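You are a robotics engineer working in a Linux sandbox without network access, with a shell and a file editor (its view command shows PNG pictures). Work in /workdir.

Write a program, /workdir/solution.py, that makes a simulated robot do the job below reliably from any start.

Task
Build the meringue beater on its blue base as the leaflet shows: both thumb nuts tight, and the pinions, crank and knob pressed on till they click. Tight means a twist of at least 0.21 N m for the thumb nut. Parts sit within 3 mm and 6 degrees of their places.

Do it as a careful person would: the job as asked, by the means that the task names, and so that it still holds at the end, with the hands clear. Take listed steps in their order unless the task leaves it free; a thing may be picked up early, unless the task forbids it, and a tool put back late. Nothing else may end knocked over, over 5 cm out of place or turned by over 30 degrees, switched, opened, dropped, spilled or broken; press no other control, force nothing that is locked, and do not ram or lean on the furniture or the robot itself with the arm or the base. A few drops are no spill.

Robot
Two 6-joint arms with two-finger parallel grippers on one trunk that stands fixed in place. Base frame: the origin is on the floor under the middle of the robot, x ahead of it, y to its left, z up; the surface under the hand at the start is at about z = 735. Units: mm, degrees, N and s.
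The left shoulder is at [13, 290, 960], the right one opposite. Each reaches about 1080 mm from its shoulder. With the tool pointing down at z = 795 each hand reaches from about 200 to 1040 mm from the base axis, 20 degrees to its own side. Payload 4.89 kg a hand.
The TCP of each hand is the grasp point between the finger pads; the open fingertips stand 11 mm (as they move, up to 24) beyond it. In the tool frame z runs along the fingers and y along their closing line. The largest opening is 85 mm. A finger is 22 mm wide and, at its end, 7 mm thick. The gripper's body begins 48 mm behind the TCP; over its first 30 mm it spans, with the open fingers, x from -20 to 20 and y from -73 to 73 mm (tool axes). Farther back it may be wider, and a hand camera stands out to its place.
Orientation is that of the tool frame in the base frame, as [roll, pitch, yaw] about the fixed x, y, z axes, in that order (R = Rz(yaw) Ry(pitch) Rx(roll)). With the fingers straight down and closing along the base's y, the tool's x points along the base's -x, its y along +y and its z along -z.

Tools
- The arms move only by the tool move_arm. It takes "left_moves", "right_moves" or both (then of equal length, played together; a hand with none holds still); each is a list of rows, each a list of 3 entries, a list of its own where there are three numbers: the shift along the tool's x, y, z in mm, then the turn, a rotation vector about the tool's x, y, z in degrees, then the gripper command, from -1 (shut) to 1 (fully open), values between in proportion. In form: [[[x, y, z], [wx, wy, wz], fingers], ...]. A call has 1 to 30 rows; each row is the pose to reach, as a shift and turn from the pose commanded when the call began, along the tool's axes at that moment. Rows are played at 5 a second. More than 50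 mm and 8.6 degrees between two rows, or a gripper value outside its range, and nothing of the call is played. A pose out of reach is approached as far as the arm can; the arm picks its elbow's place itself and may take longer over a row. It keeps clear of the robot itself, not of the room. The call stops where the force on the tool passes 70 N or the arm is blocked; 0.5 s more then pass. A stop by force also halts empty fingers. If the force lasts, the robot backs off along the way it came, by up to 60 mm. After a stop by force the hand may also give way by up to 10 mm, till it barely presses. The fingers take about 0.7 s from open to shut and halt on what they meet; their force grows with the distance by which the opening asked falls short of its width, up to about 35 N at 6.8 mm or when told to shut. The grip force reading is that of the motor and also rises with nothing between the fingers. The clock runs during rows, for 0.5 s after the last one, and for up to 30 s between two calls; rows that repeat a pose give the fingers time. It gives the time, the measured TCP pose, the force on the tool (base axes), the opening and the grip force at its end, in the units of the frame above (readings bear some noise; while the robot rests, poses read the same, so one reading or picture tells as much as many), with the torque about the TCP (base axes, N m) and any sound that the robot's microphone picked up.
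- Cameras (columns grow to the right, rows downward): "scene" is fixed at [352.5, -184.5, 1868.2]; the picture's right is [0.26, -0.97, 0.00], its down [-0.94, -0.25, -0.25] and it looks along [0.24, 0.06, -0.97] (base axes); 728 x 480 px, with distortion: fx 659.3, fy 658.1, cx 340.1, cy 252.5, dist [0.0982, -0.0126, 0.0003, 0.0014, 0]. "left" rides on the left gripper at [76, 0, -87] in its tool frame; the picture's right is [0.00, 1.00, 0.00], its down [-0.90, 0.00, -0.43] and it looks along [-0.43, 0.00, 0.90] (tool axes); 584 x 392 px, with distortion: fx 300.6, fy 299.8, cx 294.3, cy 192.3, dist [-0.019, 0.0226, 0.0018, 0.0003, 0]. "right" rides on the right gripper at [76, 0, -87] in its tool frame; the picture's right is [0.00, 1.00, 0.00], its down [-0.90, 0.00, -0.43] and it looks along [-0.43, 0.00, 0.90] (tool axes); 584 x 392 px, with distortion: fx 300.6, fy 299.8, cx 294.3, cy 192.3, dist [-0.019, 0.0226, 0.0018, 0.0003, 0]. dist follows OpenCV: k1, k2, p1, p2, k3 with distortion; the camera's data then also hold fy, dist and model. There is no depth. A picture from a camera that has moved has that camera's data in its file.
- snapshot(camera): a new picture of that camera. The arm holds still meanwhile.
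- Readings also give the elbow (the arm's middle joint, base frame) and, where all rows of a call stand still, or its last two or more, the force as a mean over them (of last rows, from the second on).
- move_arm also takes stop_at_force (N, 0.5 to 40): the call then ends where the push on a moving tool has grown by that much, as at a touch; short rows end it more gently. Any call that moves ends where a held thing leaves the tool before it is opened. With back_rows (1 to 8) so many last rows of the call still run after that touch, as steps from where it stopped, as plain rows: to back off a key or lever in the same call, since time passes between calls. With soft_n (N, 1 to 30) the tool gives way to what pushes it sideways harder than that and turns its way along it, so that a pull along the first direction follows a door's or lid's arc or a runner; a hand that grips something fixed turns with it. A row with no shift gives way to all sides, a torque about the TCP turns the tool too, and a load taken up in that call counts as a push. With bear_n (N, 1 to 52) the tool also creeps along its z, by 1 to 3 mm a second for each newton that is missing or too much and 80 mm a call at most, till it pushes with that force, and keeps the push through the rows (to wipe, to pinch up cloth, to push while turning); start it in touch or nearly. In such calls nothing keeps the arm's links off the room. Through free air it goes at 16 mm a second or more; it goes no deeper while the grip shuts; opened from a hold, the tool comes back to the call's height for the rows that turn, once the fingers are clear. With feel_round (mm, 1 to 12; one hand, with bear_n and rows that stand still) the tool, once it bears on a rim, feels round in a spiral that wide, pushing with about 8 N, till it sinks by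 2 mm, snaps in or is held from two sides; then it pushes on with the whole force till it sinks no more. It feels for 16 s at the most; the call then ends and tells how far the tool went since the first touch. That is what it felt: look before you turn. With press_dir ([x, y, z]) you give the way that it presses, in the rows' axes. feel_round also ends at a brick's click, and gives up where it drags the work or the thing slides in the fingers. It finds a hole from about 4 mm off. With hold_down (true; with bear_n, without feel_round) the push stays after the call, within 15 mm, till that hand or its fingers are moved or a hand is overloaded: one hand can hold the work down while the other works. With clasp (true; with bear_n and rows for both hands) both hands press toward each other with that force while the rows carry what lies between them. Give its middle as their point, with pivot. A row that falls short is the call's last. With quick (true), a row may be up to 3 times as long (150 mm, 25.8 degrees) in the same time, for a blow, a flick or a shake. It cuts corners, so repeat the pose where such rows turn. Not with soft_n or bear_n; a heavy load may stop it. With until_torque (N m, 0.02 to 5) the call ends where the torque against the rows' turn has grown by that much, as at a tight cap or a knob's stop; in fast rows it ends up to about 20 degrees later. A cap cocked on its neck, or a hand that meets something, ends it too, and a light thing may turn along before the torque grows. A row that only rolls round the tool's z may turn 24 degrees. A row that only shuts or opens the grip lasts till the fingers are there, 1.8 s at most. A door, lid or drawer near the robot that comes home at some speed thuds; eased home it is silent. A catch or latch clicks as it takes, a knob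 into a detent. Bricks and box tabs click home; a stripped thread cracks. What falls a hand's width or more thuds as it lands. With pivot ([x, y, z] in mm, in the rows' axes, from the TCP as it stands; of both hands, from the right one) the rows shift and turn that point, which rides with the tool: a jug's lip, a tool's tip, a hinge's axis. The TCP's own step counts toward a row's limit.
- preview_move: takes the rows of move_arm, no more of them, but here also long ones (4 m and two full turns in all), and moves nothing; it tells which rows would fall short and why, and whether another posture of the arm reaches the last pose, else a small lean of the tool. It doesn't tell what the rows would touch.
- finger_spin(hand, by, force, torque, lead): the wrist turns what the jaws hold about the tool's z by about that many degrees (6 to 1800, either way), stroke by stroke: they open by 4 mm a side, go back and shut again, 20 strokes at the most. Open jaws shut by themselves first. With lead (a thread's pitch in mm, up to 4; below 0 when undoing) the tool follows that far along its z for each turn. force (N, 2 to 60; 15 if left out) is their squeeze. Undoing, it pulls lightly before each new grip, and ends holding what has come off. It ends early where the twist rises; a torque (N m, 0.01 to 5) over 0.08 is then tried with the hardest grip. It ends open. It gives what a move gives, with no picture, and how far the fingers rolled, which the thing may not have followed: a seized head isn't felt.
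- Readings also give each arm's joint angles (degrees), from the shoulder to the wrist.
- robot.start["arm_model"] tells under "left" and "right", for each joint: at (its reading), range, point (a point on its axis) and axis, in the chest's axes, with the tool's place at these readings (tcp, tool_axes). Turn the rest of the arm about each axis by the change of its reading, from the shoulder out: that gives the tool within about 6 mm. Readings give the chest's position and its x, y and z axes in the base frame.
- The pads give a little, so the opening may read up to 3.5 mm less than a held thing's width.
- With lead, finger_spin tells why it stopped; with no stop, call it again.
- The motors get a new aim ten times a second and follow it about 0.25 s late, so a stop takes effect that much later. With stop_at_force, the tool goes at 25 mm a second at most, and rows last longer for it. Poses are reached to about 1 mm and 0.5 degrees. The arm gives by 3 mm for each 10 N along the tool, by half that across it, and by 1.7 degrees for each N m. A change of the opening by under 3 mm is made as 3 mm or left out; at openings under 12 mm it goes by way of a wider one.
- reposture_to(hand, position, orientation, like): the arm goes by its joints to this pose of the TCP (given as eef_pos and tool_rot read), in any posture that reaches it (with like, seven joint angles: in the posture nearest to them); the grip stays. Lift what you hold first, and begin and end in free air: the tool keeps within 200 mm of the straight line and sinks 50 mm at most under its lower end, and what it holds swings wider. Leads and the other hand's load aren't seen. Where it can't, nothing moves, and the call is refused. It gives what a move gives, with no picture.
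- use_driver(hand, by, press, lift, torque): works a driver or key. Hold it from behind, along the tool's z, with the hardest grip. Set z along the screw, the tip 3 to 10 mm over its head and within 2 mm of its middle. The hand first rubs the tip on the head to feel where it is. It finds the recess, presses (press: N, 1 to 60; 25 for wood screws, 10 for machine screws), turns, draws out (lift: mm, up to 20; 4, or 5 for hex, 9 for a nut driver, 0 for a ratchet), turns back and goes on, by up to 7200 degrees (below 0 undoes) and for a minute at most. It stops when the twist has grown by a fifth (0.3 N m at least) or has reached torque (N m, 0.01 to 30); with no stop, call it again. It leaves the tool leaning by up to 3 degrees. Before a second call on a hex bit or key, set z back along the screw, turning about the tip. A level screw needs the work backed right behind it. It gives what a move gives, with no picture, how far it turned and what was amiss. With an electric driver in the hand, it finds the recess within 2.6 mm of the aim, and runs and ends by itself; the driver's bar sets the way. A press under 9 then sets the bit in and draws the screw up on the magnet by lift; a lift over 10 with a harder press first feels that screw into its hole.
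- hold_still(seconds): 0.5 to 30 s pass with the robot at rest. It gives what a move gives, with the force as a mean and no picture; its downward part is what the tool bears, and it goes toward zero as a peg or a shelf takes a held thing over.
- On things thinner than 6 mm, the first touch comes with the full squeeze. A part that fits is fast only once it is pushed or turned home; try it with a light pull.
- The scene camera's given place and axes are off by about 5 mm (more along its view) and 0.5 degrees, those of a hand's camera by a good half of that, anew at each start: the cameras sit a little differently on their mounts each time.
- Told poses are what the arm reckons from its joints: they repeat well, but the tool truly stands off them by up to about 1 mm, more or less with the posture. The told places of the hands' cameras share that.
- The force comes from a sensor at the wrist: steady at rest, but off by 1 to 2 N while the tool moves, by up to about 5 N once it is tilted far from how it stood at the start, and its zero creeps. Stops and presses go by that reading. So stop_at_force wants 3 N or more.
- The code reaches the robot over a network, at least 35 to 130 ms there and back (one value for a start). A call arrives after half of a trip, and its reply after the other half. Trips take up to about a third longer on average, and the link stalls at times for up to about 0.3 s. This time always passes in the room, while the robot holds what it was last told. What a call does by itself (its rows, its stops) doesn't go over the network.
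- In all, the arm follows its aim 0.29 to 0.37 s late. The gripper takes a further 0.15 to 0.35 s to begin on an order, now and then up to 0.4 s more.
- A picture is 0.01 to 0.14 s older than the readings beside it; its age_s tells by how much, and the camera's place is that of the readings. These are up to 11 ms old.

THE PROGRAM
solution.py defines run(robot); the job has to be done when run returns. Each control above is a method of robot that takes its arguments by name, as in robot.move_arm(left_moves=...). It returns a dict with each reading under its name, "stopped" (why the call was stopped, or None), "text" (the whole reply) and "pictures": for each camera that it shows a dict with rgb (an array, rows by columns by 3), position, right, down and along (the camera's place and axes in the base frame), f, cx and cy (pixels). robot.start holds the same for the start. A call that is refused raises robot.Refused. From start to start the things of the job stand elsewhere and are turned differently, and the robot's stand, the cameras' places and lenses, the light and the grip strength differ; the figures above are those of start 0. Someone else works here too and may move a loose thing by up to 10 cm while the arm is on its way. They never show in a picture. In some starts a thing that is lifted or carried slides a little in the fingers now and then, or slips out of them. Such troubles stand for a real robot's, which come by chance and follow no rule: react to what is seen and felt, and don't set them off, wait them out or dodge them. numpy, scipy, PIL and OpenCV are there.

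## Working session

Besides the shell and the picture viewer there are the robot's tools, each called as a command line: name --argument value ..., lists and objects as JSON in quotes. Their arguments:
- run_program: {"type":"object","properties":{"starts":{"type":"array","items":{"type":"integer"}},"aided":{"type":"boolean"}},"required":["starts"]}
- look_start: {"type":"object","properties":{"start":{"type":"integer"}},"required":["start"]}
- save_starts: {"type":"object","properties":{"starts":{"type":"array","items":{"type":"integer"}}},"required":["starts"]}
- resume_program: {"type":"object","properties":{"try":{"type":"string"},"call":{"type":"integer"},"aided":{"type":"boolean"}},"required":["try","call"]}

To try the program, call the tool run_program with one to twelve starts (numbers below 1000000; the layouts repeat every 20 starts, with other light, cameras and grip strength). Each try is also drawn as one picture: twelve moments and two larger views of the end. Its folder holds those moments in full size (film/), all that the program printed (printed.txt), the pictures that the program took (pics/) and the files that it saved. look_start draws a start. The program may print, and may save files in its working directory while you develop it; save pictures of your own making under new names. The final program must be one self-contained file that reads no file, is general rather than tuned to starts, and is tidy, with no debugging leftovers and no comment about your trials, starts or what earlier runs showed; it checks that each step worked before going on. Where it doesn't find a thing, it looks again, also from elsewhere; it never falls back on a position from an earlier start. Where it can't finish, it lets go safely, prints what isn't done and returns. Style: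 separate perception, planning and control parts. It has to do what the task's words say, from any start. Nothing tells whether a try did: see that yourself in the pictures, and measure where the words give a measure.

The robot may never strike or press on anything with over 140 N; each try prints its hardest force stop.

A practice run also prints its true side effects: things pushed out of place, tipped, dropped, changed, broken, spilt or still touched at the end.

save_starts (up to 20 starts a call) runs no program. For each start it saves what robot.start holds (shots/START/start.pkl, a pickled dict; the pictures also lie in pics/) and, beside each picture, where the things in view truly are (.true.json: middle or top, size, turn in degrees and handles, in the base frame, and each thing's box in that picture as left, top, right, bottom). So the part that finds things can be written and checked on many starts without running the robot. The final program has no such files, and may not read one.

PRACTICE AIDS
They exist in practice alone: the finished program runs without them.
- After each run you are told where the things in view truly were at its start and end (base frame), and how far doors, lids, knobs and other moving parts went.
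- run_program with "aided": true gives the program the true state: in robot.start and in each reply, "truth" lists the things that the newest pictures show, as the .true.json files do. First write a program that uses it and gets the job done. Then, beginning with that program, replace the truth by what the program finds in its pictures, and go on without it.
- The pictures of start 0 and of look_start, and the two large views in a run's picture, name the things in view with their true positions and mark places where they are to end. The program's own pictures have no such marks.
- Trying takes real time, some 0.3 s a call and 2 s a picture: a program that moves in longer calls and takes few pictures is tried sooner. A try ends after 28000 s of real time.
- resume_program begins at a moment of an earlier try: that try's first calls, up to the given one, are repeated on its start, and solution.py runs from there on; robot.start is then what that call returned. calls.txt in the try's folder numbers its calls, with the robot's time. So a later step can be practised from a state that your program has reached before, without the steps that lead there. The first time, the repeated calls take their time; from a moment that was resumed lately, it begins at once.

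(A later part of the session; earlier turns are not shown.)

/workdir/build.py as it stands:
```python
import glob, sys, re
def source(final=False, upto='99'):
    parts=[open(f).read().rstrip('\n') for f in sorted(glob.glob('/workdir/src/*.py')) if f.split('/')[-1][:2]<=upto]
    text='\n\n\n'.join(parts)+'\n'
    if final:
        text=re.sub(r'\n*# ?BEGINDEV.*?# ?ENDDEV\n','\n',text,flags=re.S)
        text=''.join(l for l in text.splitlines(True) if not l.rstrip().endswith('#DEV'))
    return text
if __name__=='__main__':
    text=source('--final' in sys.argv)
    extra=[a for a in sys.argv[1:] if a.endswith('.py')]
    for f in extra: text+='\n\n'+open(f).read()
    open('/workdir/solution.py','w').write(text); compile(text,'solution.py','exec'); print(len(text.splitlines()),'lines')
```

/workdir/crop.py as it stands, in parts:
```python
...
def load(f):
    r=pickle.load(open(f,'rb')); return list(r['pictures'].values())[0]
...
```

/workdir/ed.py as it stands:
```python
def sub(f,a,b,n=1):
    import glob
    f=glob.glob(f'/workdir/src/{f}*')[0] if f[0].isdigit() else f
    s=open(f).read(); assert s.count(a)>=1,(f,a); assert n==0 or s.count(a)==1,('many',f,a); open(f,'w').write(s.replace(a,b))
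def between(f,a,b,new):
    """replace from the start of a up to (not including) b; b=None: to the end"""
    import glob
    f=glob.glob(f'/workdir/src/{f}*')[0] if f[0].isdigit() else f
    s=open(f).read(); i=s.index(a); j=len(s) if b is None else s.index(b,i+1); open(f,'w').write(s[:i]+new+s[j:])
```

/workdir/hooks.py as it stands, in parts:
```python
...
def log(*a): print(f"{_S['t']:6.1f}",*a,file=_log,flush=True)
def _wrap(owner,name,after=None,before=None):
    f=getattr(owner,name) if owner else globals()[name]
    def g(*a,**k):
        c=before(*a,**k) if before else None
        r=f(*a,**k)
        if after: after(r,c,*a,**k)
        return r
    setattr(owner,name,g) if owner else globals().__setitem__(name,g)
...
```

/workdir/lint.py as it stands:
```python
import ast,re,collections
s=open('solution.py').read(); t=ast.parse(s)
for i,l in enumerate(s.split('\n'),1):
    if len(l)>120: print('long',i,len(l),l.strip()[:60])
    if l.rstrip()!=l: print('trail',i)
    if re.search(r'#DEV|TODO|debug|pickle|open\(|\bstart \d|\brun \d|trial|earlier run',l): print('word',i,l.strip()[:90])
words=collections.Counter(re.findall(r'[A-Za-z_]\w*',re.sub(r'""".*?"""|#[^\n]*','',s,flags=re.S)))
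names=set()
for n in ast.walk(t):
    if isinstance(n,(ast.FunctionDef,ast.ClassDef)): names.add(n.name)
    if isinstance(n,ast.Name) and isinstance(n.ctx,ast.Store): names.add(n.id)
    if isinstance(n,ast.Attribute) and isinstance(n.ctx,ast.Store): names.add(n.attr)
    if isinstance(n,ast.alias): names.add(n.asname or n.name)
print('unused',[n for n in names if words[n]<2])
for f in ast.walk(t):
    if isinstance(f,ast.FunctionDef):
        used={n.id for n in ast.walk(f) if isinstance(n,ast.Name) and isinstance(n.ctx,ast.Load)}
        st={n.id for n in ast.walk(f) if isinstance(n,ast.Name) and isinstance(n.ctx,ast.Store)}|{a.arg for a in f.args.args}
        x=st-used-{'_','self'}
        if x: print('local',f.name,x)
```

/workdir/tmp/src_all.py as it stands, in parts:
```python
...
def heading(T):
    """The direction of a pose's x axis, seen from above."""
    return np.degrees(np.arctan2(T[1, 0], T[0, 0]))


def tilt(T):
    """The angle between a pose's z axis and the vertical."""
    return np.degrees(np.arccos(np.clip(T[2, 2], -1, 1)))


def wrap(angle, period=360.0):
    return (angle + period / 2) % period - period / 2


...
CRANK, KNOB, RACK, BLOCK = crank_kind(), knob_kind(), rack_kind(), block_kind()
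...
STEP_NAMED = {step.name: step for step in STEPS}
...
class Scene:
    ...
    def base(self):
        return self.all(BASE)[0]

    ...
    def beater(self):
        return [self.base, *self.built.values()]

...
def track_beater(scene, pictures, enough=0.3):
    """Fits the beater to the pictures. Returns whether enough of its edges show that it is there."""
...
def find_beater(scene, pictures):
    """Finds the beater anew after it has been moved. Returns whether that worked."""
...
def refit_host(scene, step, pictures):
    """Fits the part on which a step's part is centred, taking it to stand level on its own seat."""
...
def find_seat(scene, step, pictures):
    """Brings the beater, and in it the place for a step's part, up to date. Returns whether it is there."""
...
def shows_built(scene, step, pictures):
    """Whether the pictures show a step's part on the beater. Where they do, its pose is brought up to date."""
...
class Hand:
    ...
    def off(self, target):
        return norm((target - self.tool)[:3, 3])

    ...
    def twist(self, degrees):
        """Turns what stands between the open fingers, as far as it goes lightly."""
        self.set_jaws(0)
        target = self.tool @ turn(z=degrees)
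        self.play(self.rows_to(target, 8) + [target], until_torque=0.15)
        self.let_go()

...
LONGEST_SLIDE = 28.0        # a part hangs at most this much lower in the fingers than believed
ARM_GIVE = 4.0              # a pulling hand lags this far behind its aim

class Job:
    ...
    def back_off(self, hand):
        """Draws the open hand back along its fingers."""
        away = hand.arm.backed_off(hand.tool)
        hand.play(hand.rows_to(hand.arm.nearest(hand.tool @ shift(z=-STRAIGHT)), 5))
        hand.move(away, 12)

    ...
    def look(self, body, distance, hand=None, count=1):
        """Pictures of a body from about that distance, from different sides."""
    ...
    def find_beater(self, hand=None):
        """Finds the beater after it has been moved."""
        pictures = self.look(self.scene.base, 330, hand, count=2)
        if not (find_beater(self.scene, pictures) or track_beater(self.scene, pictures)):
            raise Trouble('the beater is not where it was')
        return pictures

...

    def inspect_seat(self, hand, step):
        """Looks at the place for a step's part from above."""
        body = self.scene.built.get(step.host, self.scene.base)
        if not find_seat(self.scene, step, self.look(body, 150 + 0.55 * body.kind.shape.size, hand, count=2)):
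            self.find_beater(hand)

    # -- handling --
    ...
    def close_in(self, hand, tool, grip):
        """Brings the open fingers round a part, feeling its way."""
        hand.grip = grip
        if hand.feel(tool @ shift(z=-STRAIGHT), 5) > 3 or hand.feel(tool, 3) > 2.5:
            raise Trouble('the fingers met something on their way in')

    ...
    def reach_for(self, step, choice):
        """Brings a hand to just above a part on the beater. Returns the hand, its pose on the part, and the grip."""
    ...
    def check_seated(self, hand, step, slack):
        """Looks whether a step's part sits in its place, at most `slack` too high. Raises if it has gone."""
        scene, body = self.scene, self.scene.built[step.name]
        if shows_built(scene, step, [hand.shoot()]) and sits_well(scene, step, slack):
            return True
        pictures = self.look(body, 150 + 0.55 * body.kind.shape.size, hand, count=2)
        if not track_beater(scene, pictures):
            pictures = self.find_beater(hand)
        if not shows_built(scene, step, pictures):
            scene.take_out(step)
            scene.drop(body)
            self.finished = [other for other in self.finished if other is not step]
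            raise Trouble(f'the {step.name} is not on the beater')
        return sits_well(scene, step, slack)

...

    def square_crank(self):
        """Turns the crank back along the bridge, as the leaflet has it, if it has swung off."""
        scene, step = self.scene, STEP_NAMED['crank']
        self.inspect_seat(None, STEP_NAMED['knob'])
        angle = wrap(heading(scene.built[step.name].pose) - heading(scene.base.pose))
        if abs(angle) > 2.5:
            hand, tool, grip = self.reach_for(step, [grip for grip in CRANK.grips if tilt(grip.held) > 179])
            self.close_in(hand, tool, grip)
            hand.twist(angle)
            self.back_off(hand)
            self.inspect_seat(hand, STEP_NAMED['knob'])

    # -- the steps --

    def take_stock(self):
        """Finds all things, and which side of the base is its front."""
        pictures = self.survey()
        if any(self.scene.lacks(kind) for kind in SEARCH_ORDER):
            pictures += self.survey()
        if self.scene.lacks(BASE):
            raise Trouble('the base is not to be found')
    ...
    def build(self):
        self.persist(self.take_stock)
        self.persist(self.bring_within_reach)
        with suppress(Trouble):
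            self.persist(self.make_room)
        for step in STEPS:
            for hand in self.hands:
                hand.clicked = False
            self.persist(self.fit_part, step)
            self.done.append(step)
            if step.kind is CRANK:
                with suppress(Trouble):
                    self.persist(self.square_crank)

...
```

run_program --starts '[310,301,303,306]' --aided true

```text
start 310: the program ran to its end; ended at 1898 s after 661 calls; force stops 0; side effects: none; picture: runs/041_start310/film.png
truly, at the start (base frame, mm): beater base middle [654.0, -58.0, 829.0], turned -91.0 degrees; beater jar middle [575.0, 157.0, 791.0], turned -88.0 degrees; jar seal middle [745.0, 156.0, 741.0], turned -97.0 degrees; gear deck middle [738.0, -291.0, 752.0], turned -86.0 degrees; beater whisk middle [763.0, 336.0, 805.0], turned -20.0 degrees; beater whisk middle [817.0, 218.0, 805.0], turned 123.0 degrees; red drive gear middle [429.0, -380.0, 763.0], turned -58.0 degrees; gear bridge middle [623.0, -293.0, 754.0], turned -90.0 degrees; brass pinion middle [771.0, 17.0, 743.0], turned -7.0 degrees; brass pinion middle [551.0, -9.0, 743.0], turned -47.0 degrees; thumb nut middle [416.0, 202.0, 743.0], turned -32.0 degrees; thumb nut middle [421.0, -203.0, 743.0], turned 62.0 degrees; beater crank middle [502.0, -339.0, 744.0], turned -85.0 degrees; wooden crank knob middle [532.0, -145.0, 746.0], turned -107.0 degrees; gear block middle [537.0, -225.0, 744.0], turned -90.0 degrees; bridge rest middle [618.0, -293.0, 743.0], turned -90.0 degrees
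truly, at the end (base frame, mm): beater base middle [654.0, -58.0, 829.0], turned -91.0 degrees; beater jar middle [655.0, -58.0, 806.0], turned -117.0 degrees; jar seal middle [655.0, -58.0, 860.0], turned -173.0 degrees; gear deck middle [655.0, -58.0, 884.0], turned -91.0 degrees; beater whisk middle [643.0, -78.0, 829.0], turned -59.0 degrees; beater whisk middle [643.0, -36.0, 829.0], turned 145.0 degrees; red drive gear middle [675.0, -58.0, 897.0], turned -60.0 degrees; gear bridge middle [666.0, -58.0, 904.0], turned -91.0 degrees; brass pinion middle [643.0, -36.0, 891.0], turned 36.0 degrees; brass pinion middle [643.0, -78.0, 891.0], turned 6.0 degrees; thumb nut middle [656.0, 24.0, 915.0], turned -84.0 degrees; thumb nut middle [653.0, -140.0, 915.0], turned 99.0 degrees; beater crank middle [674.0, -82.0, 924.0], turned -91.0 degrees; wooden crank knob middle [674.0, -108.0, 936.0], turned 162.0 degrees
Trouble: the whisk is not where it was.
Trouble: the pinion slipped out of the fingers.
The beater is built.
sim 1898s cpu 282s pics 163

start 301: the program ran to its end; ended at 1932 s after 677 calls; force stops 0; side effects: none; picture: runs/041_start301/film.png
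truly, at the start (base frame, mm): beater base middle [760.0, -109.0, 829.0], turned -90.0 degrees; beater jar middle [588.0, 114.0, 791.0], turned 51.0 degrees; jar seal middle [673.0, 345.0, 741.0], turned 0.0 degrees; gear deck middle [845.0, -336.0, 752.0], turned -87.0 degrees; beater whisk middle [901.0, 261.0, 805.0], turned 164.0 degrees; beater whisk middle [721.0, 367.0, 753.0], turned -66.0 degrees; red drive gear middle [556.0, -163.0, 763.0], turned -175.0 degrees; gear bridge middle [731.0, -340.0, 754.0], turned -90.0 degrees; brass pinion middle [655.0, -335.0, 743.0], turned 164.0 degrees; brass pinion middle [548.0, -66.0, 743.0], turned -99.0 degrees; thumb nut middle [872.0, -55.0, 743.0], turned 76.0 degrees; thumb nut middle [561.0, -284.0, 743.0], turned 29.0 degrees; beater crank middle [487.0, -275.0, 744.0], turned -76.0 degrees; wooden crank knob middle [840.0, 58.0, 746.0], turned 135.0 degrees; bridge rest middle [725.0, -340.0, 743.0], turned -90.0 degrees; gear block middle [637.0, -275.0, 744.0], turned -90.0 degrees
truly, at the end (base frame, mm): beater base middle [760.0, -109.0, 829.0], turned -90.0 degrees; beater jar middle [760.0, -110.0, 806.0], turned 23.0 degrees; jar seal middle [760.0, -110.0, 860.0], turned -39.0 degrees; gear deck middle [760.0, -109.0, 884.0], turned -90.0 degrees; beater whisk middle [748.0, -88.0, 829.0], turned 164.0 degrees; beater whisk middle [749.0, -131.0, 829.0], turned -163.0 degrees; red drive gear middle [780.0, -110.0, 897.0], turned 167.0 degrees; gear bridge middle [771.0, -109.0, 904.0], turned -90.0 degrees; brass pinion middle [749.0, -131.0, 891.0], turned -85.0 degrees; brass pinion middle [748.0, -88.0, 891.0], turned -151.0 degrees; thumb nut middle [761.0, -191.0, 915.0], turned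 -26.0 degrees; thumb nut middle [760.0, -27.0, 915.0], turned 3.0 degrees; beater crank middle [781.0, -133.0, 924.0], turned -88.0 degrees; wooden crank knob middle [781.0, -159.0, 937.0], turned 156.0 degrees
Trouble: the seal slipped out of the fingers.
Trouble: the bridge slipped out of the fingers.
The beater is built.
sim 1932s cpu 261s pics 168

start 303: the program ran to its end; ended at 1496 s after 516 calls; force stops 0; side effects: none; picture: runs/041_start303/film.png
truly, at the start (base frame, mm): beater base middle [679.0, -57.0, 829.0], turned -90.0 degrees; beater jar middle [547.0, 397.0, 791.0], turned 25.0 degrees; jar seal middle [693.0, 143.0, 741.0], turned -105.0 degrees; gear deck middle [739.0, -307.0, 752.0], turned -95.0 degrees; beater whisk middle [771.0, 184.0, 805.0], turned -127.0 degrees; beater whisk middle [785.0, 18.0, 805.0], turned 3.0 degrees; red drive gear middle [451.0, -176.0, 763.0], turned 151.0 degrees; gear bridge middle [631.0, -290.0, 754.0], turned -90.0 degrees; brass pinion middle [451.0, -100.0, 743.0], turned 104.0 degrees; brass pinion middle [498.0, 190.0, 743.0], turned -110.0 degrees; thumb nut middle [555.0, -359.0, 743.0], turned 159.0 degrees; thumb nut middle [543.0, -20.0, 743.0], turned 30.0 degrees; beater crank middle [453.0, -278.0, 744.0], turned 41.0 degrees; wooden crank knob middle [328.0, 49.0, 746.0], turned 116.0 degrees; bridge rest middle [625.0, -290.0, 743.0], turned -90.0 degrees; whisk rack middle [685.0, 305.0, 800.0], turned -90.0 degrees
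truly, at the end (base frame, mm): beater base middle [679.0, -57.0, 829.0], turned -90.0 degrees; beater jar middle [679.0, -57.0, 806.0], turned -36.0 degrees; jar seal middle [680.0, -57.0, 860.0], turned -134.0 degrees; gear deck middle [679.0, -57.0, 884.0], turned -90.0 degrees; beater whisk middle [668.0, -36.0, 829.0], turned -143.0 degrees; beater whisk middle [667.0, -77.0, 829.0], turned 39.0 degrees; red drive gear middle [699.0, -57.0, 897.0], turned -178.0 degrees; gear bridge middle [690.0, -57.0, 904.0], turned -90.0 degrees; brass pinion middle [667.0, -77.0, 891.0], turned 45.0 degrees; brass pinion middle [668.0, -36.0, 891.0], turned -124.0 degrees; thumb nut middle [679.0, 25.0, 915.0], turned -116.0 degrees; thumb nut middle [679.0, -139.0, 915.0], turned 43.0 degrees; beater crank middle [699.0, -81.0, 924.0], turned -88.0 degrees; wooden crank knob middle [700.0, -107.0, 936.0], turned -164.0 degrees
The beater is built.
sim 1496s cpu 174s pics 126

start 306: the program ran to its end; ended at 2061 s after 677 calls; force stops 0; side effects: none; picture: runs/041_start306/film.png
truly, at the start (base frame, mm): beater base middle [768.0, -48.0, 829.0], turned -144.0 degrees; beater jar middle [700.0, 138.0, 791.0], turned -90.0 degrees; jar seal middle [840.0, 151.0, 741.0], turned -96.0 degrees; gear deck middle [840.0, -285.0, 752.0], turned -90.0 degrees; beater whisk middle [697.0, 286.0, 805.0], turned -106.0 degrees; beater whisk middle [708.0, 385.0, 805.0], turned 117.0 degrees; red drive gear middle [519.0, -230.0, 763.0], turned 137.0 degrees; gear bridge middle [731.0, -290.0, 754.0], turned -90.0 degrees; brass pinion middle [583.0, -94.0, 743.0], turned -179.0 degrees; brass pinion middle [637.0, 294.0, 743.0], turned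 56.0 degrees; thumb nut middle [512.0, -93.0, 743.0], turned -149.0 degrees; thumb nut middle [529.0, 17.0, 743.0], turned 1.0 degrees; beater crank middle [571.0, -355.0, 744.0], turned 76.0 degrees; wooden crank knob middle [551.0, 180.0, 746.0], turned -138.0 degrees; whisk rack middle [785.0, 305.0, 800.0], turned -90.0 degrees; gear block middle [637.0, -225.0, 744.0], turned -90.0 degrees
truly, at the end (base frame, mm): beater base middle [768.0, -48.0, 829.0], turned -144.0 degrees; beater jar middle [769.0, -47.0, 806.0], turned -97.0 degrees; jar seal middle [769.0, -47.0, 860.0], turned 148.0 degrees; gear deck middle [769.0, -48.0, 884.0], turned -144.0 degrees; beater whisk middle [780.0, -26.0, 829.0], turned -155.0 degrees; beater whisk middle [745.0, -50.0, 829.0], turned 143.0 degrees; red drive gear middle [780.0, -65.0, 897.0], turned 79.0 degrees; gear bridge middle [775.0, -57.0, 904.0], turned -145.0 degrees; brass pinion middle [780.0, -26.0, 891.0], turned -154.0 degrees; brass pinion middle [745.0, -50.0, 891.0], turned 0.0 degrees; thumb nut middle [835.0, 0.0, 915.0], turned -140.0 degrees; thumb nut middle [702.0, -95.0, 915.0], turned -15.0 degrees; beater crank middle [759.0, -77.0, 923.0], turned -148.0 degrees; wooden crank knob middle [737.0, -91.0, 935.0], turned 155.0 degrees
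Trouble: the pinion slipped out of the fingers.
The beater is built.
sim 2061s cpu 332s pics 161
```

```bash
cd /workdir && for s in 310 301 303 306; do echo == $s; grep -E "ACROSS|TURN|LEAVE|TROUBLE|CARRY (whisk|bridge)|located (whisk|bridge)|ARMPRESS|TWIST|seated (crank|knob)" runs/041_start$s/log.txt | cut -c1-200; done | head -c 14000
```

```text
== 310
 237.0 CARRY whisk L lean 0 cost 3 from [817.5 217.7] to seat
 292.6 CARRY whisk R lean 42 cost 11 from [762.9 335.8] to [612.6 -63.6 158.7] h156.1 t99.1
 376.7 TROUBLE the whisk is not where it was
 420.2 CARRY whisk R lean 42 cost 15 from [675.4 -92.8] to seat
 452.9   located whisk [611.5 -65.4 156.8] h156.6 t98.7 | true z 881 tilt 99
 595.7 TROUBLE the pinion slipped out of the fingers
 754.2   located bridge [ 611.3 -292.9   15.7] h-89.7 t0.1 | true z 754 tilt 0
 754.2 TURN state True [ 611.3 -292.9   15.7] h-89.7 t0.1 [([623.0, -293.0, 754.0], -90.0, 0)]
 754.2 CARRY bridge L lean 0 cost 32 from [ 623.  -292.9] to [460. 400.   0.] h90.0 t0.0
 776.8   located bridge [ 611.7 -293.6   14. ] h-89.8 t0.8 | true z 754 tilt 0
 823.9   located bridge [459.8 399.9  -0.2] h89.9 t0.0 | true z 738 tilt 0
 823.9 TURN state True [459.8 399.9  -0.2] h89.9 t0.0 [([448.0, 400.0, 738.0], 90.0, 0)]
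 823.9 CARRY bridge R lean 55 cost 20 from [448.1 400. ] to [ 800.6 -408.3   84.4] h-0.0 t120.0
 844.9   located bridge [459.5 400.    0.1] h89.8 t0.1 | true z 738 tilt 0
 874.5 LEAVE r [ 738.1 -408.2  925.7] w27.6 F[ 1.5 -3.7 -2.6] load [ 800.8 -408.6  130.4] h-0.2 t120.4
 897.5   located bridge [ 816.6 -405.9    0.2] h-179.7 t0.0 | true z 738 tilt 180
 908.6   located bridge [ 816.9 -405.6    0.2] h-179.7 t0.0 | true z 738 tilt 180
 908.6 TURN state False [ 816.9 -405.6    0.2] h-179.7 t0.0 [([817.0, -417.0, 738.0], 0.0, 180)]
 908.6 CARRY bridge R lean 0 cost 34 from [ 816.9 -417.2] to [460. 400.   0.] h90.0 t0.0
 925.4   located bridge [ 816.8 -405.7    0.1] h-179.8 t0.0 | true z 738 tilt 180
 962.2 CARRY bridge R lean 55 cost 20 from [448.3 400.1] to [ 800.6 -408.3   84.4] h-0.0 t120.0
 977.8   located bridge [460.4 402.2   0.1] h89.5 t0.0 
1002.0 LEAVE r [ 738.4 -408.1  925.8] w26.5 F[ 2.1 -3.7 -2.2] load [ 800.9 -409.1  130.8] h-1.0 t120.3
1024.5   located bridge [ 822.1 -409.2    0.1] h-179.7 t0.0 | true z 738 tilt 0
1024.5 CARRY bridge R lean 0 cost 11 from [ 822.1 -420.9] to seat
1037.5   located bridge [ 822.2 -409.3    0.3] h-179.7 t0.0 | true z 738 tilt 0
1705.5   p144 seated crank True [ 0.2 -0.1  4.7] tilt 0.5 yaw -0.4 sup 0.66 col 0.93 | true z 926 tilt 0
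1725.6   p146 seated crank True [ 0.2 -0.3  0.7] tilt 0.6 yaw -0.8 sup 0.61 col 0.85 | true z 924 tilt 0
1862.1   p160 seated knob True [ 0.6 -0.3  1.4] tilt 0.8 yaw -155.7 sup 0.57 col 1.00 | true z 938 tilt 1
1889.2   p162 seated knob True [ 0.2 -2.2  0.8] tilt 1.3 yaw 141.2 sup 0.30 col 1.00 | true z 936 tilt 2
== 301
 103.0 CARRY whisk L lean 87 cost 22 from [721. 368.] to [560.   -9.9  13.4] h90.0 t86.7
 181.6 TROUBLE the seal slipped out of the fingers
 338.9 CARRY whisk L lean 0 cost 5 from [901.8 261.6] to seat
 399.7 ACROSS none
 399.7 CARRY whisk L lean 30 cost 11 from [560.  60.] to seat
 671.7   located bridge [ 718.7 -339.6   15.2] h-90.0 t0.6 | true z 754 tilt 0
 671.7 TURN state True [ 718.7 -339.6   15.2] h-90.0 t0.6 [([731.0, -340.0, 754.0], -90.0, 0)]
 671.7 CARRY bridge R lean 0 cost 30 from [ 730.4 -339.6] to [560. 120.   0.] h90.0 t0.0
 690.9   located bridge [ 718.6 -339.8   14.8] h-90.0 t0.3 | true z 754 tilt 0
 753.3   located bridge [560.4 119.7   0.3] h89.8 t0.0 | true z 738 tilt 0
 753.3 TURN state True [560.4 119.7   0.3] h89.8 t0.0 [([549.0, 120.0, 738.0], 90.0, 0)]
 753.3 CARRY bridge R lean 55 cost 19 from [548.7 119.8] to [540.2 269.   84.4] h60.0 t120.0
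 771.4   located bridge [560.2 119.7  -0.2] h89.8 t0.0 | true z 738 tilt 0
 798.3 LEAVE r [509.9 214.3 925.5] w27.8 F[-2.1  2.9 -2.8] load [541.7 268.1 129.7] h59.7 t120.1
 821.6   located bridge [548.  283.4  -0.4] h-117.8 t0.1 | true z 738 tilt 180
 841.7   located bridge [548.7 283.5  -0. ] h-117.9 t0.0 | true z 738 tilt 180
 841.7 TURN state False [548.7 283.5  -0. ] h-117.9 t0.0 [([559.0, 278.0, 738.0], 62.0, 180)]
 841.7 CARRY bridge L lean 0 cost 29 from [559.  277.9] to [560. 120.   0.] h90.0 t0.0
 860.2   located bridge [548.5 283.7   0. ] h-117.9 t0.0 | true z 738 tilt 180
 896.1 CARRY bridge R lean 55 cost 19 from [548.3 120.1] to [540.2 269.   84.4] h60.0 t120.0
 919.3   located bridge [558.9 120.1  -0.2] h89.7 t0.0 | true z 738 tilt 180
 944.7 TROUBLE the bridge slipped out of the fingers
 977.1   located bridge [596.1 196.7  -0.3] h122.3 t0.0 
 977.1 CARRY bridge L lean 0 cost 29 from [586.2 190.5] to [560. 120.   0.] h90.0 t0.0
1000.9   located bridge [596.6 196.9   0. ] h122.3 t0.0 
1030.2 CARRY bridge R lean 55 cost 19 from [548.3 120.1] to [540.2 109.   84.4] h60.0 t120.0
1052.8   located bridge [559.4 120.1  -0.3] h90.0 t0.0 | true z 738 tilt 180
1080.2 LEAVE r [508.2  54.5 925.6] w27.8 F[-1.7  2.9 -3. ] load [539.7 108.6 130. ] h60.1 t120.3
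1102.9   located bridge [547.5 123.2   0. ] h-119.6 t0.0 | true z 738 tilt 0
1102.9 CARRY bridge R lean 0 cost 11 from [557.6 117.4] to seat
1114.6   located bridge [547.6 123.1  -0.1] h-119.5 t0.0 | true z 738 tilt 0
1750.6   p149 seated crank True [ 0.1 -1.2  4.9] tilt 0.7 yaw 0.8 sup 0.67 col 0.96 | true z 925 tilt 1
1770.8   p151 seated crank True [ 0.  -1.3  1.2] tilt 1.9 yaw -0.2 sup 0.63 col 0.84 | true z 924 tilt 1
1905.2   p165 seated knob True [ 0.3 -1.1  0.6] tilt 1.5 yaw -27.0 sup 0.70 col 1.00 | true z 938 tilt 2
1923.1   p167 seated knob True [0.3 0.8 0.9] tilt 2.1 yaw -53.8 sup 0.34 col 1.00 | true z 937 tilt 2
== 303
 222.3 CARRY whisk L lean 0 cost 3 from [771.  184.5] to seat
 281.8 ACROSS none
 281.8 CARRY whisk R lean 0 cost 3 from [785.3  18.8] to seat
 540.8   located bridge [ 618.9 -289.3   17. ] h-90.0 t1.5 | true z 754 tilt 0
 540.8 TURN state True [ 618.9 -289.3   17. ] h-90.0 t1.5 [([631.0, -290.0, 754.0], -90.0, 0)]
 540.8 CARRY bridge R lean 0 cost 31 from [ 630.7 -289.3] to [ 420. -100.    0.] h90.0 t0.0
 559.3   located bridge [ 618.8 -289.    17.1] h-90.0 t1.7 | true z 754 tilt 0
 610.5   located bridge [ 419.9 -100.9    0.1] h90.2 t0.1 | true z 738 tilt 0
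 610.5 TURN state True [ 419.9 -100.9    0.1] h90.2 t0.1 [([408.0, -101.0, 738.0], 90.0, 0)]
 610.5 CARRY bridge R lean 55 cost 20 from [ 408.2 -100.9] to [460.4 337.4  84.3] h-120.0 t120.0
 634.5   located bridge [ 419.7 -100.9    0.5] h90.1 t0.1 | true z 738 tilt 0
 657.9 LEAVE r [429.6 284.1 925.3] w28.0 F[-2.6 -3.  -1.3] load [460.2 337.8 128.9] h-119.9 t119.7
 682.5   located bridge [470.1 349.9   0.8] h58.5 t0.0 | true z 738 tilt 180
 699.8   located bridge [470.  350.4  -0.1] h58.5 t0.0 | true z 738 tilt 180
 699.8 TURN state False [470.  350.4  -0.1] h58.5 t0.0 [([460.0, 356.0, 738.0], -122.0, 180)]
 699.8 CARRY bridge L lean 55 cost 22 from [460.  356.6] to [448.3 340.6  84.4] h90.0 t120.0
 718.4   located bridge [469.9 350.4  -0. ] h58.5 t0.0 | true z 738 tilt 180
 742.1 LEAVE l [448.2 278.9 925.6] w28.0 F[ 0.2 -1.4 -1.5] load [448.3 341.2 129.6] h90.4 t120.0
 766.7   located bridge [444.3 362.6  -0.2] h-87.5 t0.0 | true z 738 tilt 0
 766.7 CARRY bridge L lean 0 cost 11 from [456. 363.] to seat
 778.2   located bridge [444.5 362.3  -0.2] h-87.5 t0.0 | true z 738 tilt 0
1375.3   p111 seated crank True [ 0.6 -1.2 -0.5] tilt 0.2 yaw 0.2 sup 0.45 col 0.89 | true z 925 tilt 2
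1399.8   p113 seated crank True [-0.1 -0.3  0.9] tilt 1.0 yaw 0.9 sup 0.63 col 0.94 | true z 924 tilt 1
1470.2   p123 seated knob True [-0.4 -0.2  0.2] tilt 1.7 yaw 87.1 sup 0.68 col 1.00 | true z 938 tilt 2
1487.2   p125 seated knob True [-0.2 -0.6  1.1] tilt 1.5 yaw -2.9 sup 0.37 col 1.00 | true z 936 tilt 2
== 306
 242.5 CARRY whisk L lean 0 cost 4 from [698.  285.8] to seat
 304.9 CARRY whisk R lean 42 cost 8 from [709.1 385.1] to [739.9 -17.7 158.8] h102.5 t99.1
 419.5   located whisk [737.4 -17.7 157.5] h103.5 t99.1 | true z 881 tilt 99
 419.5 ACROSS [737.4 -17.7 157.5] h103.5 t99.1 [([778.0, -26.0, 829.0], -155.0, 0), ([754.0, -84.0, 881.0], 12.0, 99)]
 419.5 CARRY whisk R lean 42 cost 13 from [754.1 -84.8] to seat
 445.6   located whisk [737.8 -17.6 157.1] h104.6 t99.1 | true z 881 tilt 99
 537.5 TROUBLE the pinion slipped out of the fingers
 962.5   located bridge [ 718.4 -290.1   15.2] h-90.0 t0.3 | true z 754 tilt 0
 962.5 TURN state True [ 718.4 -290.1   15.2] h-90.0 t0.3 [([731.0, -290.0, 754.0], -90.0, 0)]
 962.5 CARRY bridge R lean 0 cost 33 from [ 730.1 -290.2] to [680. 120.   0.] h0.0 t0.0
 979.9   located bridge [ 718.4 -290.2   15.3] h-90.0 t0.5 | true z 754 tilt 0
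1046.8   located bridge [680.  120.7  -0.2] h-0.1 t0.0 | true z 738 tilt 0
1046.8 TURN state True [680.  120.7  -0.2] h-0.1 t0.0 [([680.0, 133.0, 738.0], 0.0, 0)]
1046.8 CARRY bridge R lean 55 cost 21 from [680.1 132.4] to [ 860.6 -388.3   84.4] h-0.0 t120.0
1064.9   located bridge [679.9 120.3  -0.2] h-0.0 t0.0 | true z 738 tilt 0
1094.8 LEAVE r [ 798.4 -387.3  924.9] w28.0 F[ 1.2 -2.1  0.3] load [ 860.4 -387.6  128.6] h-0.1 t120.0
1118.0   located bridge [ 876.6 -383.6   -0. ] h-177.3 t0.1 | true z 738 tilt 180
1128.4   located bridge [ 876.7 -383.8    0. ] h-177.3 t0.0 | true z 738 tilt 180
1128.4 TURN state False [ 876.7 -383.8    0. ] h-177.3 t0.0 [([878.0, -395.0, 738.0], 3.0, 180)]
1128.4 CARRY bridge R lean 0 cost 33 from [ 877.2 -395.5] to [680. 120.   0.] h0.0 t0.0
1144.9   located bridge [ 876.6 -383.7    0.1] h-177.3 t0.0 | true z 738 tilt 180
1182.9 CARRY bridge R lean 55 cost 21 from [680.1 131.7] to [ 860.6 -388.3   84.4] h-0.0 t120.0
1202.0   located bridge [680.6 120.5  -0.1] h0.2 t0.0 
1229.9 LEAVE r [ 798.7 -387.8  924.9] w27.6 F[ 1.3 -1.9 -0.2] load [ 860.4 -388.1  129.1] h-0.1 t120.0
1252.8   located bridge [ 877.3 -384.9   -0.1] h-178.1 t0.0 | true z 738 tilt 0
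1252.8 CARRY bridge R lean 0 cost 12 from [ 877.6 -396.6] to seat
1265.9   located bridge [ 877.4 -384.6    0. ] h-178.1 t0.0 | true z 738 tilt 0
1925.0   p146 seated crank True [-0.4 -0.2 -1.9] tilt 1.0 yaw -0.6 sup 0.71 col 0.97 | true z 925 tilt 3
1941.3   p148 seated crank True [-0.5 -0.5 -2.4] tilt 1.2 yaw 0.4 sup 0.68 col 0.92 | true z 923 tilt 3
2024.5   p158 seated knob True [-1.1  1.2 -1. ] tilt 2.3 yaw 105.5 sup 0.61 col 1.00 | true z 937 tilt 3
2051.6   p160 seated knob True [-2.2  0.5 -0.6] tilt 1.2 yaw 111.7 sup 0.59 col 1.00 | true z 935 tilt 3
```

```bash
cd /workdir && python3 build.py --final && python3 lint.py && cp solution.py tmp/final_c.py && tail -32 runs/041_start306/log.txt | cut -c1-200; ls runs/041_start306 | grep -v pkl; python3 - <<'E'
import pickle,glob
for s in (306,301,303):
  for f in sorted(glob.glob(f'runs/041_start{s}/p*.pkl'))[-16:]:
    r=pickle.load(open(f,'rb')); print(f[-8:-4],[(t['name'][-5:],t['centre'],t['yaw'],t['tilt']) for t in r['truth'] or [] if any(k in t['name'] for k in ('crank','drive'))])
E
```

```text
2664 lines
unused ['__call__']
1914.8    p145 seat True [ 0.  -0.  -0.1] base [769.7 -48.   -2. ] h-145.5 t0.0 host [  1.2  -0.9 166. ] h0.8 t0.2
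1919.5    touch short 7.4 r [780.3 -63.7 938.8] w20.0 F[ 1.2 -0.3  1.1] load [779.9 -64.  177.4] h-145.6 t0.1
1919.5   let go r [780.3 -63.7 938.8] w20.0 F[ 1.2 -0.3  1.1] load [779.9 -64.  177.4] h-145.6 t0.1
1925.0   p146 seated crank True [-0.4 -0.2 -1.9] tilt 1.0 yaw -0.6 sup 0.71 col 0.97 | true z 925 tilt 3
1925.0 PRESS crank
1928.9    p147 seat True [-0.5 -0.5  0.7] base [769.1 -48.5  -1.3] h-145.5 t0.0 host [  1.2  -0.9 166. ] h0.8 t0.2
1935.0    touch short 6.2 r [779.3 -64.1 953.9] w0.0 F[ 1.3 -0.3  1. ]
1937.4    HEARD snap
1937.4    bear 20 {'rows': 8} r [780.1 -64.4 952. ] w0.0 F[ 3.3  1.6 21. ] 
1941.3   p148 seated crank True [-0.5 -0.5 -2.4] tilt 1.2 yaw 0.4 sup 0.68 col 0.92 | true z 923 tilt 3
1949.6    p150 seat True [-0.7 -0.1  1. ] base [768.8 -48.6  -0.3] h-145.3 t0.0 host [  2.   18.9 175.7] h-0.0 t0.5
1949.6 CARRY knob L lean 40 cost 11 from [551.3 178.6] to seat
1975.8    p152 seat True [0.1 0.6 1.5] base [769.4 -48.    1.2] h-145.4 t0.1 host [  2.4  18.8 175.3] h-0.3 t1.0
1986.7    p154 detect knob 1.22/0.53@551,180t81 1.21/0.53@551,180t81 0.73/0.14@543,175t0
1992.5    p155 refit [ 0.  0. -0.] [ 0.  -0.   0.2] [537.4 167.7   8.9] h42.2 t81.5
1999.6    shut 24.8
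1999.6   took knob lean 40 l [564.1 192.7 762.1] w24.8 F[2.3 1.1 1.7] load [537.5 167.7   8.8] h42.4 t81.5
2011.1    p156 seat True [-0.7  0.2 -0.9] base [769.9 -48.5   0.3] h-145.5 t0.0 host [  3.   18.5 176.3] h-1.2 t0.4
2013.6    p157 in hand [-0.4 -0.2  1.3] [ 0. -0. -0.] sup 0.74
2013.6    p157 seat True [ 0.   0.2 -0. ] base [769.9 -48.3   0.2] h-145.4 t0.0 host [  2.9  18.4 176.6] h-1.0 t0.7
2019.0    touch short 3.1 l [725.4 -85.6 958.8] w24.8 F[1.1 1.7 2.5] load [738.1 -91.6 184.4] h-25.0 t0.4
2019.0   let go l [725.4 -85.6 958.8] w24.8 F[1.1 1.7 2.5] load [738.1 -91.6 184.4] h-25.0 t0.4
2024.5   p158 seated knob True [-1.1  1.2 -1. ] tilt 2.3 yaw 105.5 sup 0.61 col 1.00 | true z 937 tilt 3
2024.5 PRESS knob
2038.5    p159 seat True [-0.1 -0.1 -1. ] base [769.6 -48.5  -0.8] h-145.4 t0.0 host [  2.9  18.4 176.6] h-1.0 t0.7
2045.2    touch short 4.3 r [736.6 -90.4 977.6] w0.0 F[ 0.8 -0.4  1.7]
2047.7    HEARD snap
2047.7    bear 20 {'rows': 8} r [736.4 -91.2 975.7] w0.0 F[-4.5 -3.1 19.3] 
2051.6   p160 seated knob True [-2.2  0.5 -0.6] tilt 1.2 yaw 111.7 sup 0.59 col 1.00 | true z 935 tilt 3
2051.6 recover
2056.2    OFF [-0.1  0.6  3.2] [ 310.1 -450.6 1076.8] 15 time: 2056.2|left_eef_pos: [310.2, 448.8, 1080.7]|left_tool_rot: [-179.9, 0.0, 179.9]|left_ft_force: [0.9, 1.1, 0.9]|left_wrist_torque: [-0.16,
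2060.8 END
calls.txt
film
film.png
log.txt
pics
printed.txt
solution.py
p145 [(' gear', [780.0, -64.0, 897.0], 81.0, 0), ('crank', [761.0, -77.0, 943.0], -145.0, 0), (' knob', [551.0, 180.0, 746.0], -138.0, 80)]
p146 [(' gear', [779.0, -64.0, 897.0], 81.0, 3), ('crank', [759.0, -78.0, 925.0], -146.0, 3), (' knob', [551.0, 180.0, 746.0], -138.0, 80)]
p147 [(' gear', [779.0, -64.0, 897.0], 81.0, 3), ('crank', [759.0, -78.0, 925.0], -146.0, 3), (' knob', [551.0, 180.0, 746.0], -138.0, 80)]
p148 [(' gear', [779.0, -64.0, 897.0], 81.0, 3), ('crank', [759.0, -78.0, 923.0], -145.0, 3), (' knob', [551.0, 180.0, 746.0], -138.0, 80)]
p149 [(' gear', [779.0, -64.0, 897.0], 81.0, 3), ('crank', [759.0, -78.0, 923.0], -145.0, 3), (' knob', [551.0, 180.0, 746.0], -138.0, 80)]
p150 [(' gear', [779.0, -64.0, 897.0], 81.0, 3), ('crank', [759.0, -78.0, 923.0], -145.0, 3), (' knob', [551.0, 180.0, 746.0], -138.0, 80)]
p151 [(' gear', [779.0, -64.0, 897.0], 81.0, 3), ('crank', [759.0, -78.0, 923.0], -145.0, 3), (' knob', [551.0, 180.0, 746.0], -138.0, 80)]
p152 [(' gear', [779.0, -64.0, 897.0], 81.0, 3), ('crank', [759.0, -78.0, 923.0], -145.0, 3), (' knob', [551.0, 180.0, 746.0], -138.0, 80)]
p153 [(' gear', [779.0, -64.0, 897.0], 81.0, 3), ('crank', [759.0, -78.0, 923.0], -145.0, 3), (' knob', [551.0, 180.0, 746.0], -138.0, 80)]
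p154 [(' gear', [779.0, -64.0, 897.0], 81.0, 3), ('crank', [759.0, -78.0, 923.0], -145.0, 3), (' knob', [551.0, 180.0, 746.0], -138.0, 80)]
p155 [(' gear', [779.0, -64.0, 897.0], 81.0, 3), ('crank', [759.0, -78.0, 923.0], -145.0, 3), (' knob', [551.0, 180.0, 746.0], -138.0, 80)]
p156 [(' gear', [779.0, -64.0, 897.0], 81.0, 3), ('crank', [759.0, -78.0, 923.0], -145.0, 3), (' knob', [739.0, -92.0, 984.0], 154.0, 2)]
p157 [(' gear', [779.0, -64.0, 897.0], 81.0, 3), ('crank', [759.0, -78.0, 923.0], -145.0, 3), (' knob', [738.0, -92.0, 962.0], 154.0, 2)]
p158 [(' gear', [780.0, -65.0, 897.0], 79.0, 3), ('crank', [759.0, -78.0, 923.0], -147.0, 3), (' knob', [737.0, -91.0, 937.0], 155.0, 3)]
p159 [(' gear', [780.0, -65.0, 897.0], 79.0, 3), ('crank', [759.0, -78.0, 923.0], -147.0, 3), (' knob', [737.0, -91.0, 937.0], 155.0, 3)]
p160 [(' gear', [780.0, -65.0, 897.0], 79.0, 3), ('crank', [759.0, -77.0, 923.0], -148.0, 3), (' knob', [737.0, -91.0, 935.0], 155.0, 3)]
p152 [(' gear', [780.0, -109.0, 897.0], 166.0, 1), ('crank', [780.0, -133.0, 924.0], -89.0, 1), (' knob', [840.0, 58.0, 746.0], 135.0, 80)]
p153 [(' gear', [780.0, -109.0, 897.0], 166.0, 1), ('crank', [780.0, -133.0, 924.0], -89.0, 1), (' knob', [840.0, 58.0, 746.0], 135.0, 80)]
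p154 [(' gear', [780.0, -109.0, 897.0], 166.0, 1), ('crank', [780.0, -133.0, 924.0], -89.0, 1), (' knob', [840.0, 58.0, 746.0], 135.0, 80)]
p155 [(' gear', [780.0, -109.0, 897.0], 166.0, 1), ('crank', [780.0, -133.0, 924.0], -89.0, 1), (' knob', [840.0, 58.0, 746.0], 135.0, 80)]
p156 [(' gear', [780.0, -109.0, 897.0], 166.0, 1), ('crank', [780.0, -133.0, 924.0], -89.0, 1), (' knob', [840.0, 58.0, 746.0], 135.0, 80)]
p157 [(' gear', [780.0, -109.0, 897.0], 166.0, 1), ('crank', [780.0, -133.0, 924.0], -89.0, 1), (' knob', [499.0, -139.0, 791.0], 77.0, 80)]
p158 [(' gear', [780.0, -109.0, 897.0], 166.0, 1), ('crank', [780.0, -133.0, 924.0], -89.0, 1), (' knob', [506.0, -139.0, 746.0], 19.0, 80)]
p159 [(' gear', [780.0, -109.0, 897.0], 166.0, 1), ('crank', [780.0, -133.0, 924.0], -89.0, 1), (' knob', [506.0, -139.0, 746.0], 19.0, 80)]
p160 [(' gear', [780.0, -109.0, 897.0], 166.0, 1), ('crank', [780.0, -133.0, 924.0], -89.0, 1), (' knob', [506.0, -139.0, 746.0], 19.0, 80)]
p161 [(' gear', [780.0, -109.0, 897.0], 166.0, 1), ('crank', [780.0, -133.0, 924.0], -89.0, 1), (' knob', [506.0, -139.0, 746.0], 19.0, 80)]
p162 [(' gear', [780.0, -109.0, 897.0], 166.0, 1), ('crank', [780.0, -133.0, 924.0], -89.0, 1), (' knob', [506.0, -139.0, 746.0], 19.0, 80)]
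p163 [(' gear', [780.0, -109.0, 897.0], 166.0, 1), ('crank', [780.0, -133.0, 924.0], -89.0, 1), (' knob', [781.0, -159.0, 982.0], 156.0, 1)]
p164 [(' gear', [780.0, -109.0, 897.0], 166.0, 1), ('crank', [780.0, -133.0, 924.0], -89.0, 1), (' knob', [781.0, -158.0, 961.0], 157.0, 1)]
p165 [(' gear', [780.0, -110.0, 897.0], 167.0, 2), ('crank', [781.0, -133.0, 924.0], -88.0, 2), (' knob', [781.0, -159.0, 938.0], 157.0, 2)]
p166 [(' gear', [780.0, -110.0, 897.0], 167.0, 2), ('crank', [781.0, -133.0, 924.0], -88.0, 2), (' knob', [781.0, -159.0, 938.0], 157.0, 2)]
p167 [(' gear', [780.0, -110.0, 897.0], 167.0, 2), ('crank', [781.0, -133.0, 924.0], -88.0, 2), (' knob', [781.0, -159.0, 937.0], 156.0, 2)]
p110 [(' gear', [699.0, -57.0, 897.0], -180.0, 0), ('crank', [697.0, -81.0, 943.0], -90.0, 0), (' knob', [328.0, 49.0, 746.0], 116.0, 80)]
p111 [(' gear', [699.0, -57.0, 897.0], 180.0, 2), ('crank', [698.0, -81.0, 925.0], -90.0, 2), (' knob', [328.0, 49.0, 746.0], 116.0, 80)]
p112 [(' gear', [699.0, -57.0, 897.0], 180.0, 2), ('crank', [698.0, -81.0, 925.0], -90.0, 2), (' knob', [328.0, 49.0, 746.0], 116.0, 80)]
p113 [(' gear', [699.0, -57.0, 897.0], 180.0, 1), ('crank', [699.0, -81.0, 924.0], -90.0, 1), (' knob', [328.0, 49.0, 746.0], 116.0, 80)]
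p114 [(' gear', [699.0, -57.0, 897.0], 180.0, 1), ('crank', [699.0, -81.0, 924.0], -90.0, 1), (' knob', [328.0, 49.0, 746.0], 116.0, 80)]
p115 [(' gear', [699.0, -57.0, 897.0], 180.0, 1), ('crank', [699.0, -81.0, 924.0], -90.0, 1), (' knob', [328.0, 49.0, 746.0], 116.0, 80)]
p116 [(' gear', [699.0, -57.0, 897.0], 180.0, 1), ('crank', [699.0, -81.0, 924.0], -90.0, 1), (' knob', [328.0, 49.0, 746.0], 116.0, 80)]
p117 [(' gear', [699.0, -57.0, 897.0], 180.0, 1), ('crank', [699.0, -81.0, 924.0], -90.0, 1), (' knob', [328.0, 49.0, 746.0], 116.0, 80)]
p118 [(' gear', [699.0, -57.0, 897.0], 180.0, 1), ('crank', [699.0, -81.0, 924.0], -90.0, 1), (' knob', [328.0, 49.0, 746.0], 116.0, 80)]
p119 [(' gear', [699.0, -57.0, 897.0], 180.0, 1), ('crank', [699.0, -81.0, 924.0], -90.0, 1), (' knob', [328.0, 49.0, 746.0], 116.0, 80)]
p120 [(' gear', [699.0, -57.0, 897.0], 180.0, 1), ('crank', [699.0, -81.0, 924.0], -90.0, 1), (' knob', [328.0, 49.0, 746.0], 116.0, 80)]
p121 [(' gear', [699.0, -57.0, 897.0], 180.0, 1), ('crank', [699.0, -81.0, 924.0], -90.0, 1), (' knob', [699.0, -106.0, 983.0], -165.0, 1)]
p122 [(' gear', [699.0, -57.0, 897.0], 180.0, 1), ('crank', [699.0, -81.0, 924.0], -90.0, 1), (' knob', [698.0, -106.0, 962.0], -165.0, 2)]
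p123 [(' gear', [699.0, -57.0, 897.0], -179.0, 2), ('crank', [699.0, -81.0, 924.0], -89.0, 2), (' knob', [699.0, -106.0, 938.0], -164.0, 2)]
p124 [(' gear', [699.0, -57.0, 897.0], -179.0, 2), ('crank', [699.0, -81.0, 924.0], -89.0, 2), (' knob', [699.0, -106.0, 938.0], -164.0, 2)]
p125 [(' gear', [699.0, -57.0, 897.0], -178.0, 2), ('crank', [699.0, -81.0, 924.0], -88.0, 2), (' knob', [700.0, -107.0, 936.0], -164.0, 2)]
```

```bash
cd /workdir && cp -r src tmp/src_ctx14 && cat > e.py <<'E'
from ed import *
sub('60','''    def inspect_seat(self, hand, step):
        """Looks at the place for a step's part from above."""
        body = self.scene.built.get(step.host, self.scene.base)
        if not find_seat(self.scene, step, self.look(body, 150 + 0.55 * body.kind.shape.size, hand, count=2)):
            self.find_beater(hand)
''','''    def close_ups(self, hand, body):
        """Two pictures of a part of the beater."""
        return self.look(body, 150 + 0.55 * body.kind.shape.size, hand, count=2)

    def inspect_seat(self, hand, step):
        """Looks at the place for a step's part from above."""
        if not find_seat(self.scene, step, self.close_ups(hand, self.scene.built.get(step.host, self.scene.base))):
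            self.find_beater(hand)

    def inspect_part(self, hand, body):
        """Pictures of a part on the beater, to which the beater's pose has been fitted."""
        pictures = self.close_ups(hand, body)
        return pictures if track_beater(self.scene, pictures) else self.find_beater(hand)

    def crank_angle(self, hand=None):
        """Looks how far the crank is turned from the line of the posts."""
        crank = self.scene.built['crank']
        refit_host(self.scene, STEP_NAMED['knob'], self.inspect_part(hand, crank))
        return wrap(heading(crank.pose) - heading(self.scene.base.pose))
''')
sub('60','''        pictures = self.look(body, 150 + 0.55 * body.kind.shape.size, hand, count=2)
        if not track_beater(scene, pictures):
            pictures = self.find_beater(hand)
        if not shows_built(scene, step, pictures):
''','''        if not shows_built(scene, step, self.inspect_part(hand, body)):
''')
between('60','    def square_crank(self):','    # -- the steps --','''    def square_crank(self):
        """Turns the crank back along the bridge, as the leaflet has it, if it has swung off."""
        angle = self.crank_angle()
        for _ in range(2):
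            if abs(angle) > CRANK_SKEW:
                hand, tool, grip = self.reach_for(STEP_NAMED['crank'], [g for g in CRANK.grips if tilt(g.held) > 179])
                self.close_in(hand, tool, grip)
                hand.twist(angle)
                self.back_off(hand)
                angle = self.crank_angle(hand)

''')
sub('60',"            if step.kind is CRANK:\n","            if step.kind in (CRANK, KNOB):\n")
sub('60',"ARM_GIVE = 4.0 ","CRANK_SKEW = 2.0            # the crank is turned back where it points farther off than this\nARM_GIVE = 4.0 ")
E
python3 e.py && cat > skew14.py <<'E'
_sq=Job.square_crank
def _sq2(j):
    if 'knob' in j.scene.built and not _S.get('sk'):
        _S['sk']=1
        hand, tool, grip = j.reach_for(STEP_NAMED['crank'], [g for g in CRANK.grips if tilt(g.held) > 179])
        j.close_in(hand, tool, grip); hand.twist(5 if _S['n']%2 else -5); j.back_off(hand)
    return _sq(j)
Job.square_crank=_sq2
_wrap(Job,'crank_angle',lambda r,c,j,*a: log('ANGLE',round(r,1),[(t['name'][-5:],t['centre'],t['yaw'],t['tilt']) for t in _S.get('truth') or [] if any(k in t['name'] for k in ('crank','base'))]))
E
python3 build.py --final && python3 lint.py; python3 build.py hooks.py skew14.py
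```

```text
2675 lines
unused ['__call__']
2760 lines
```

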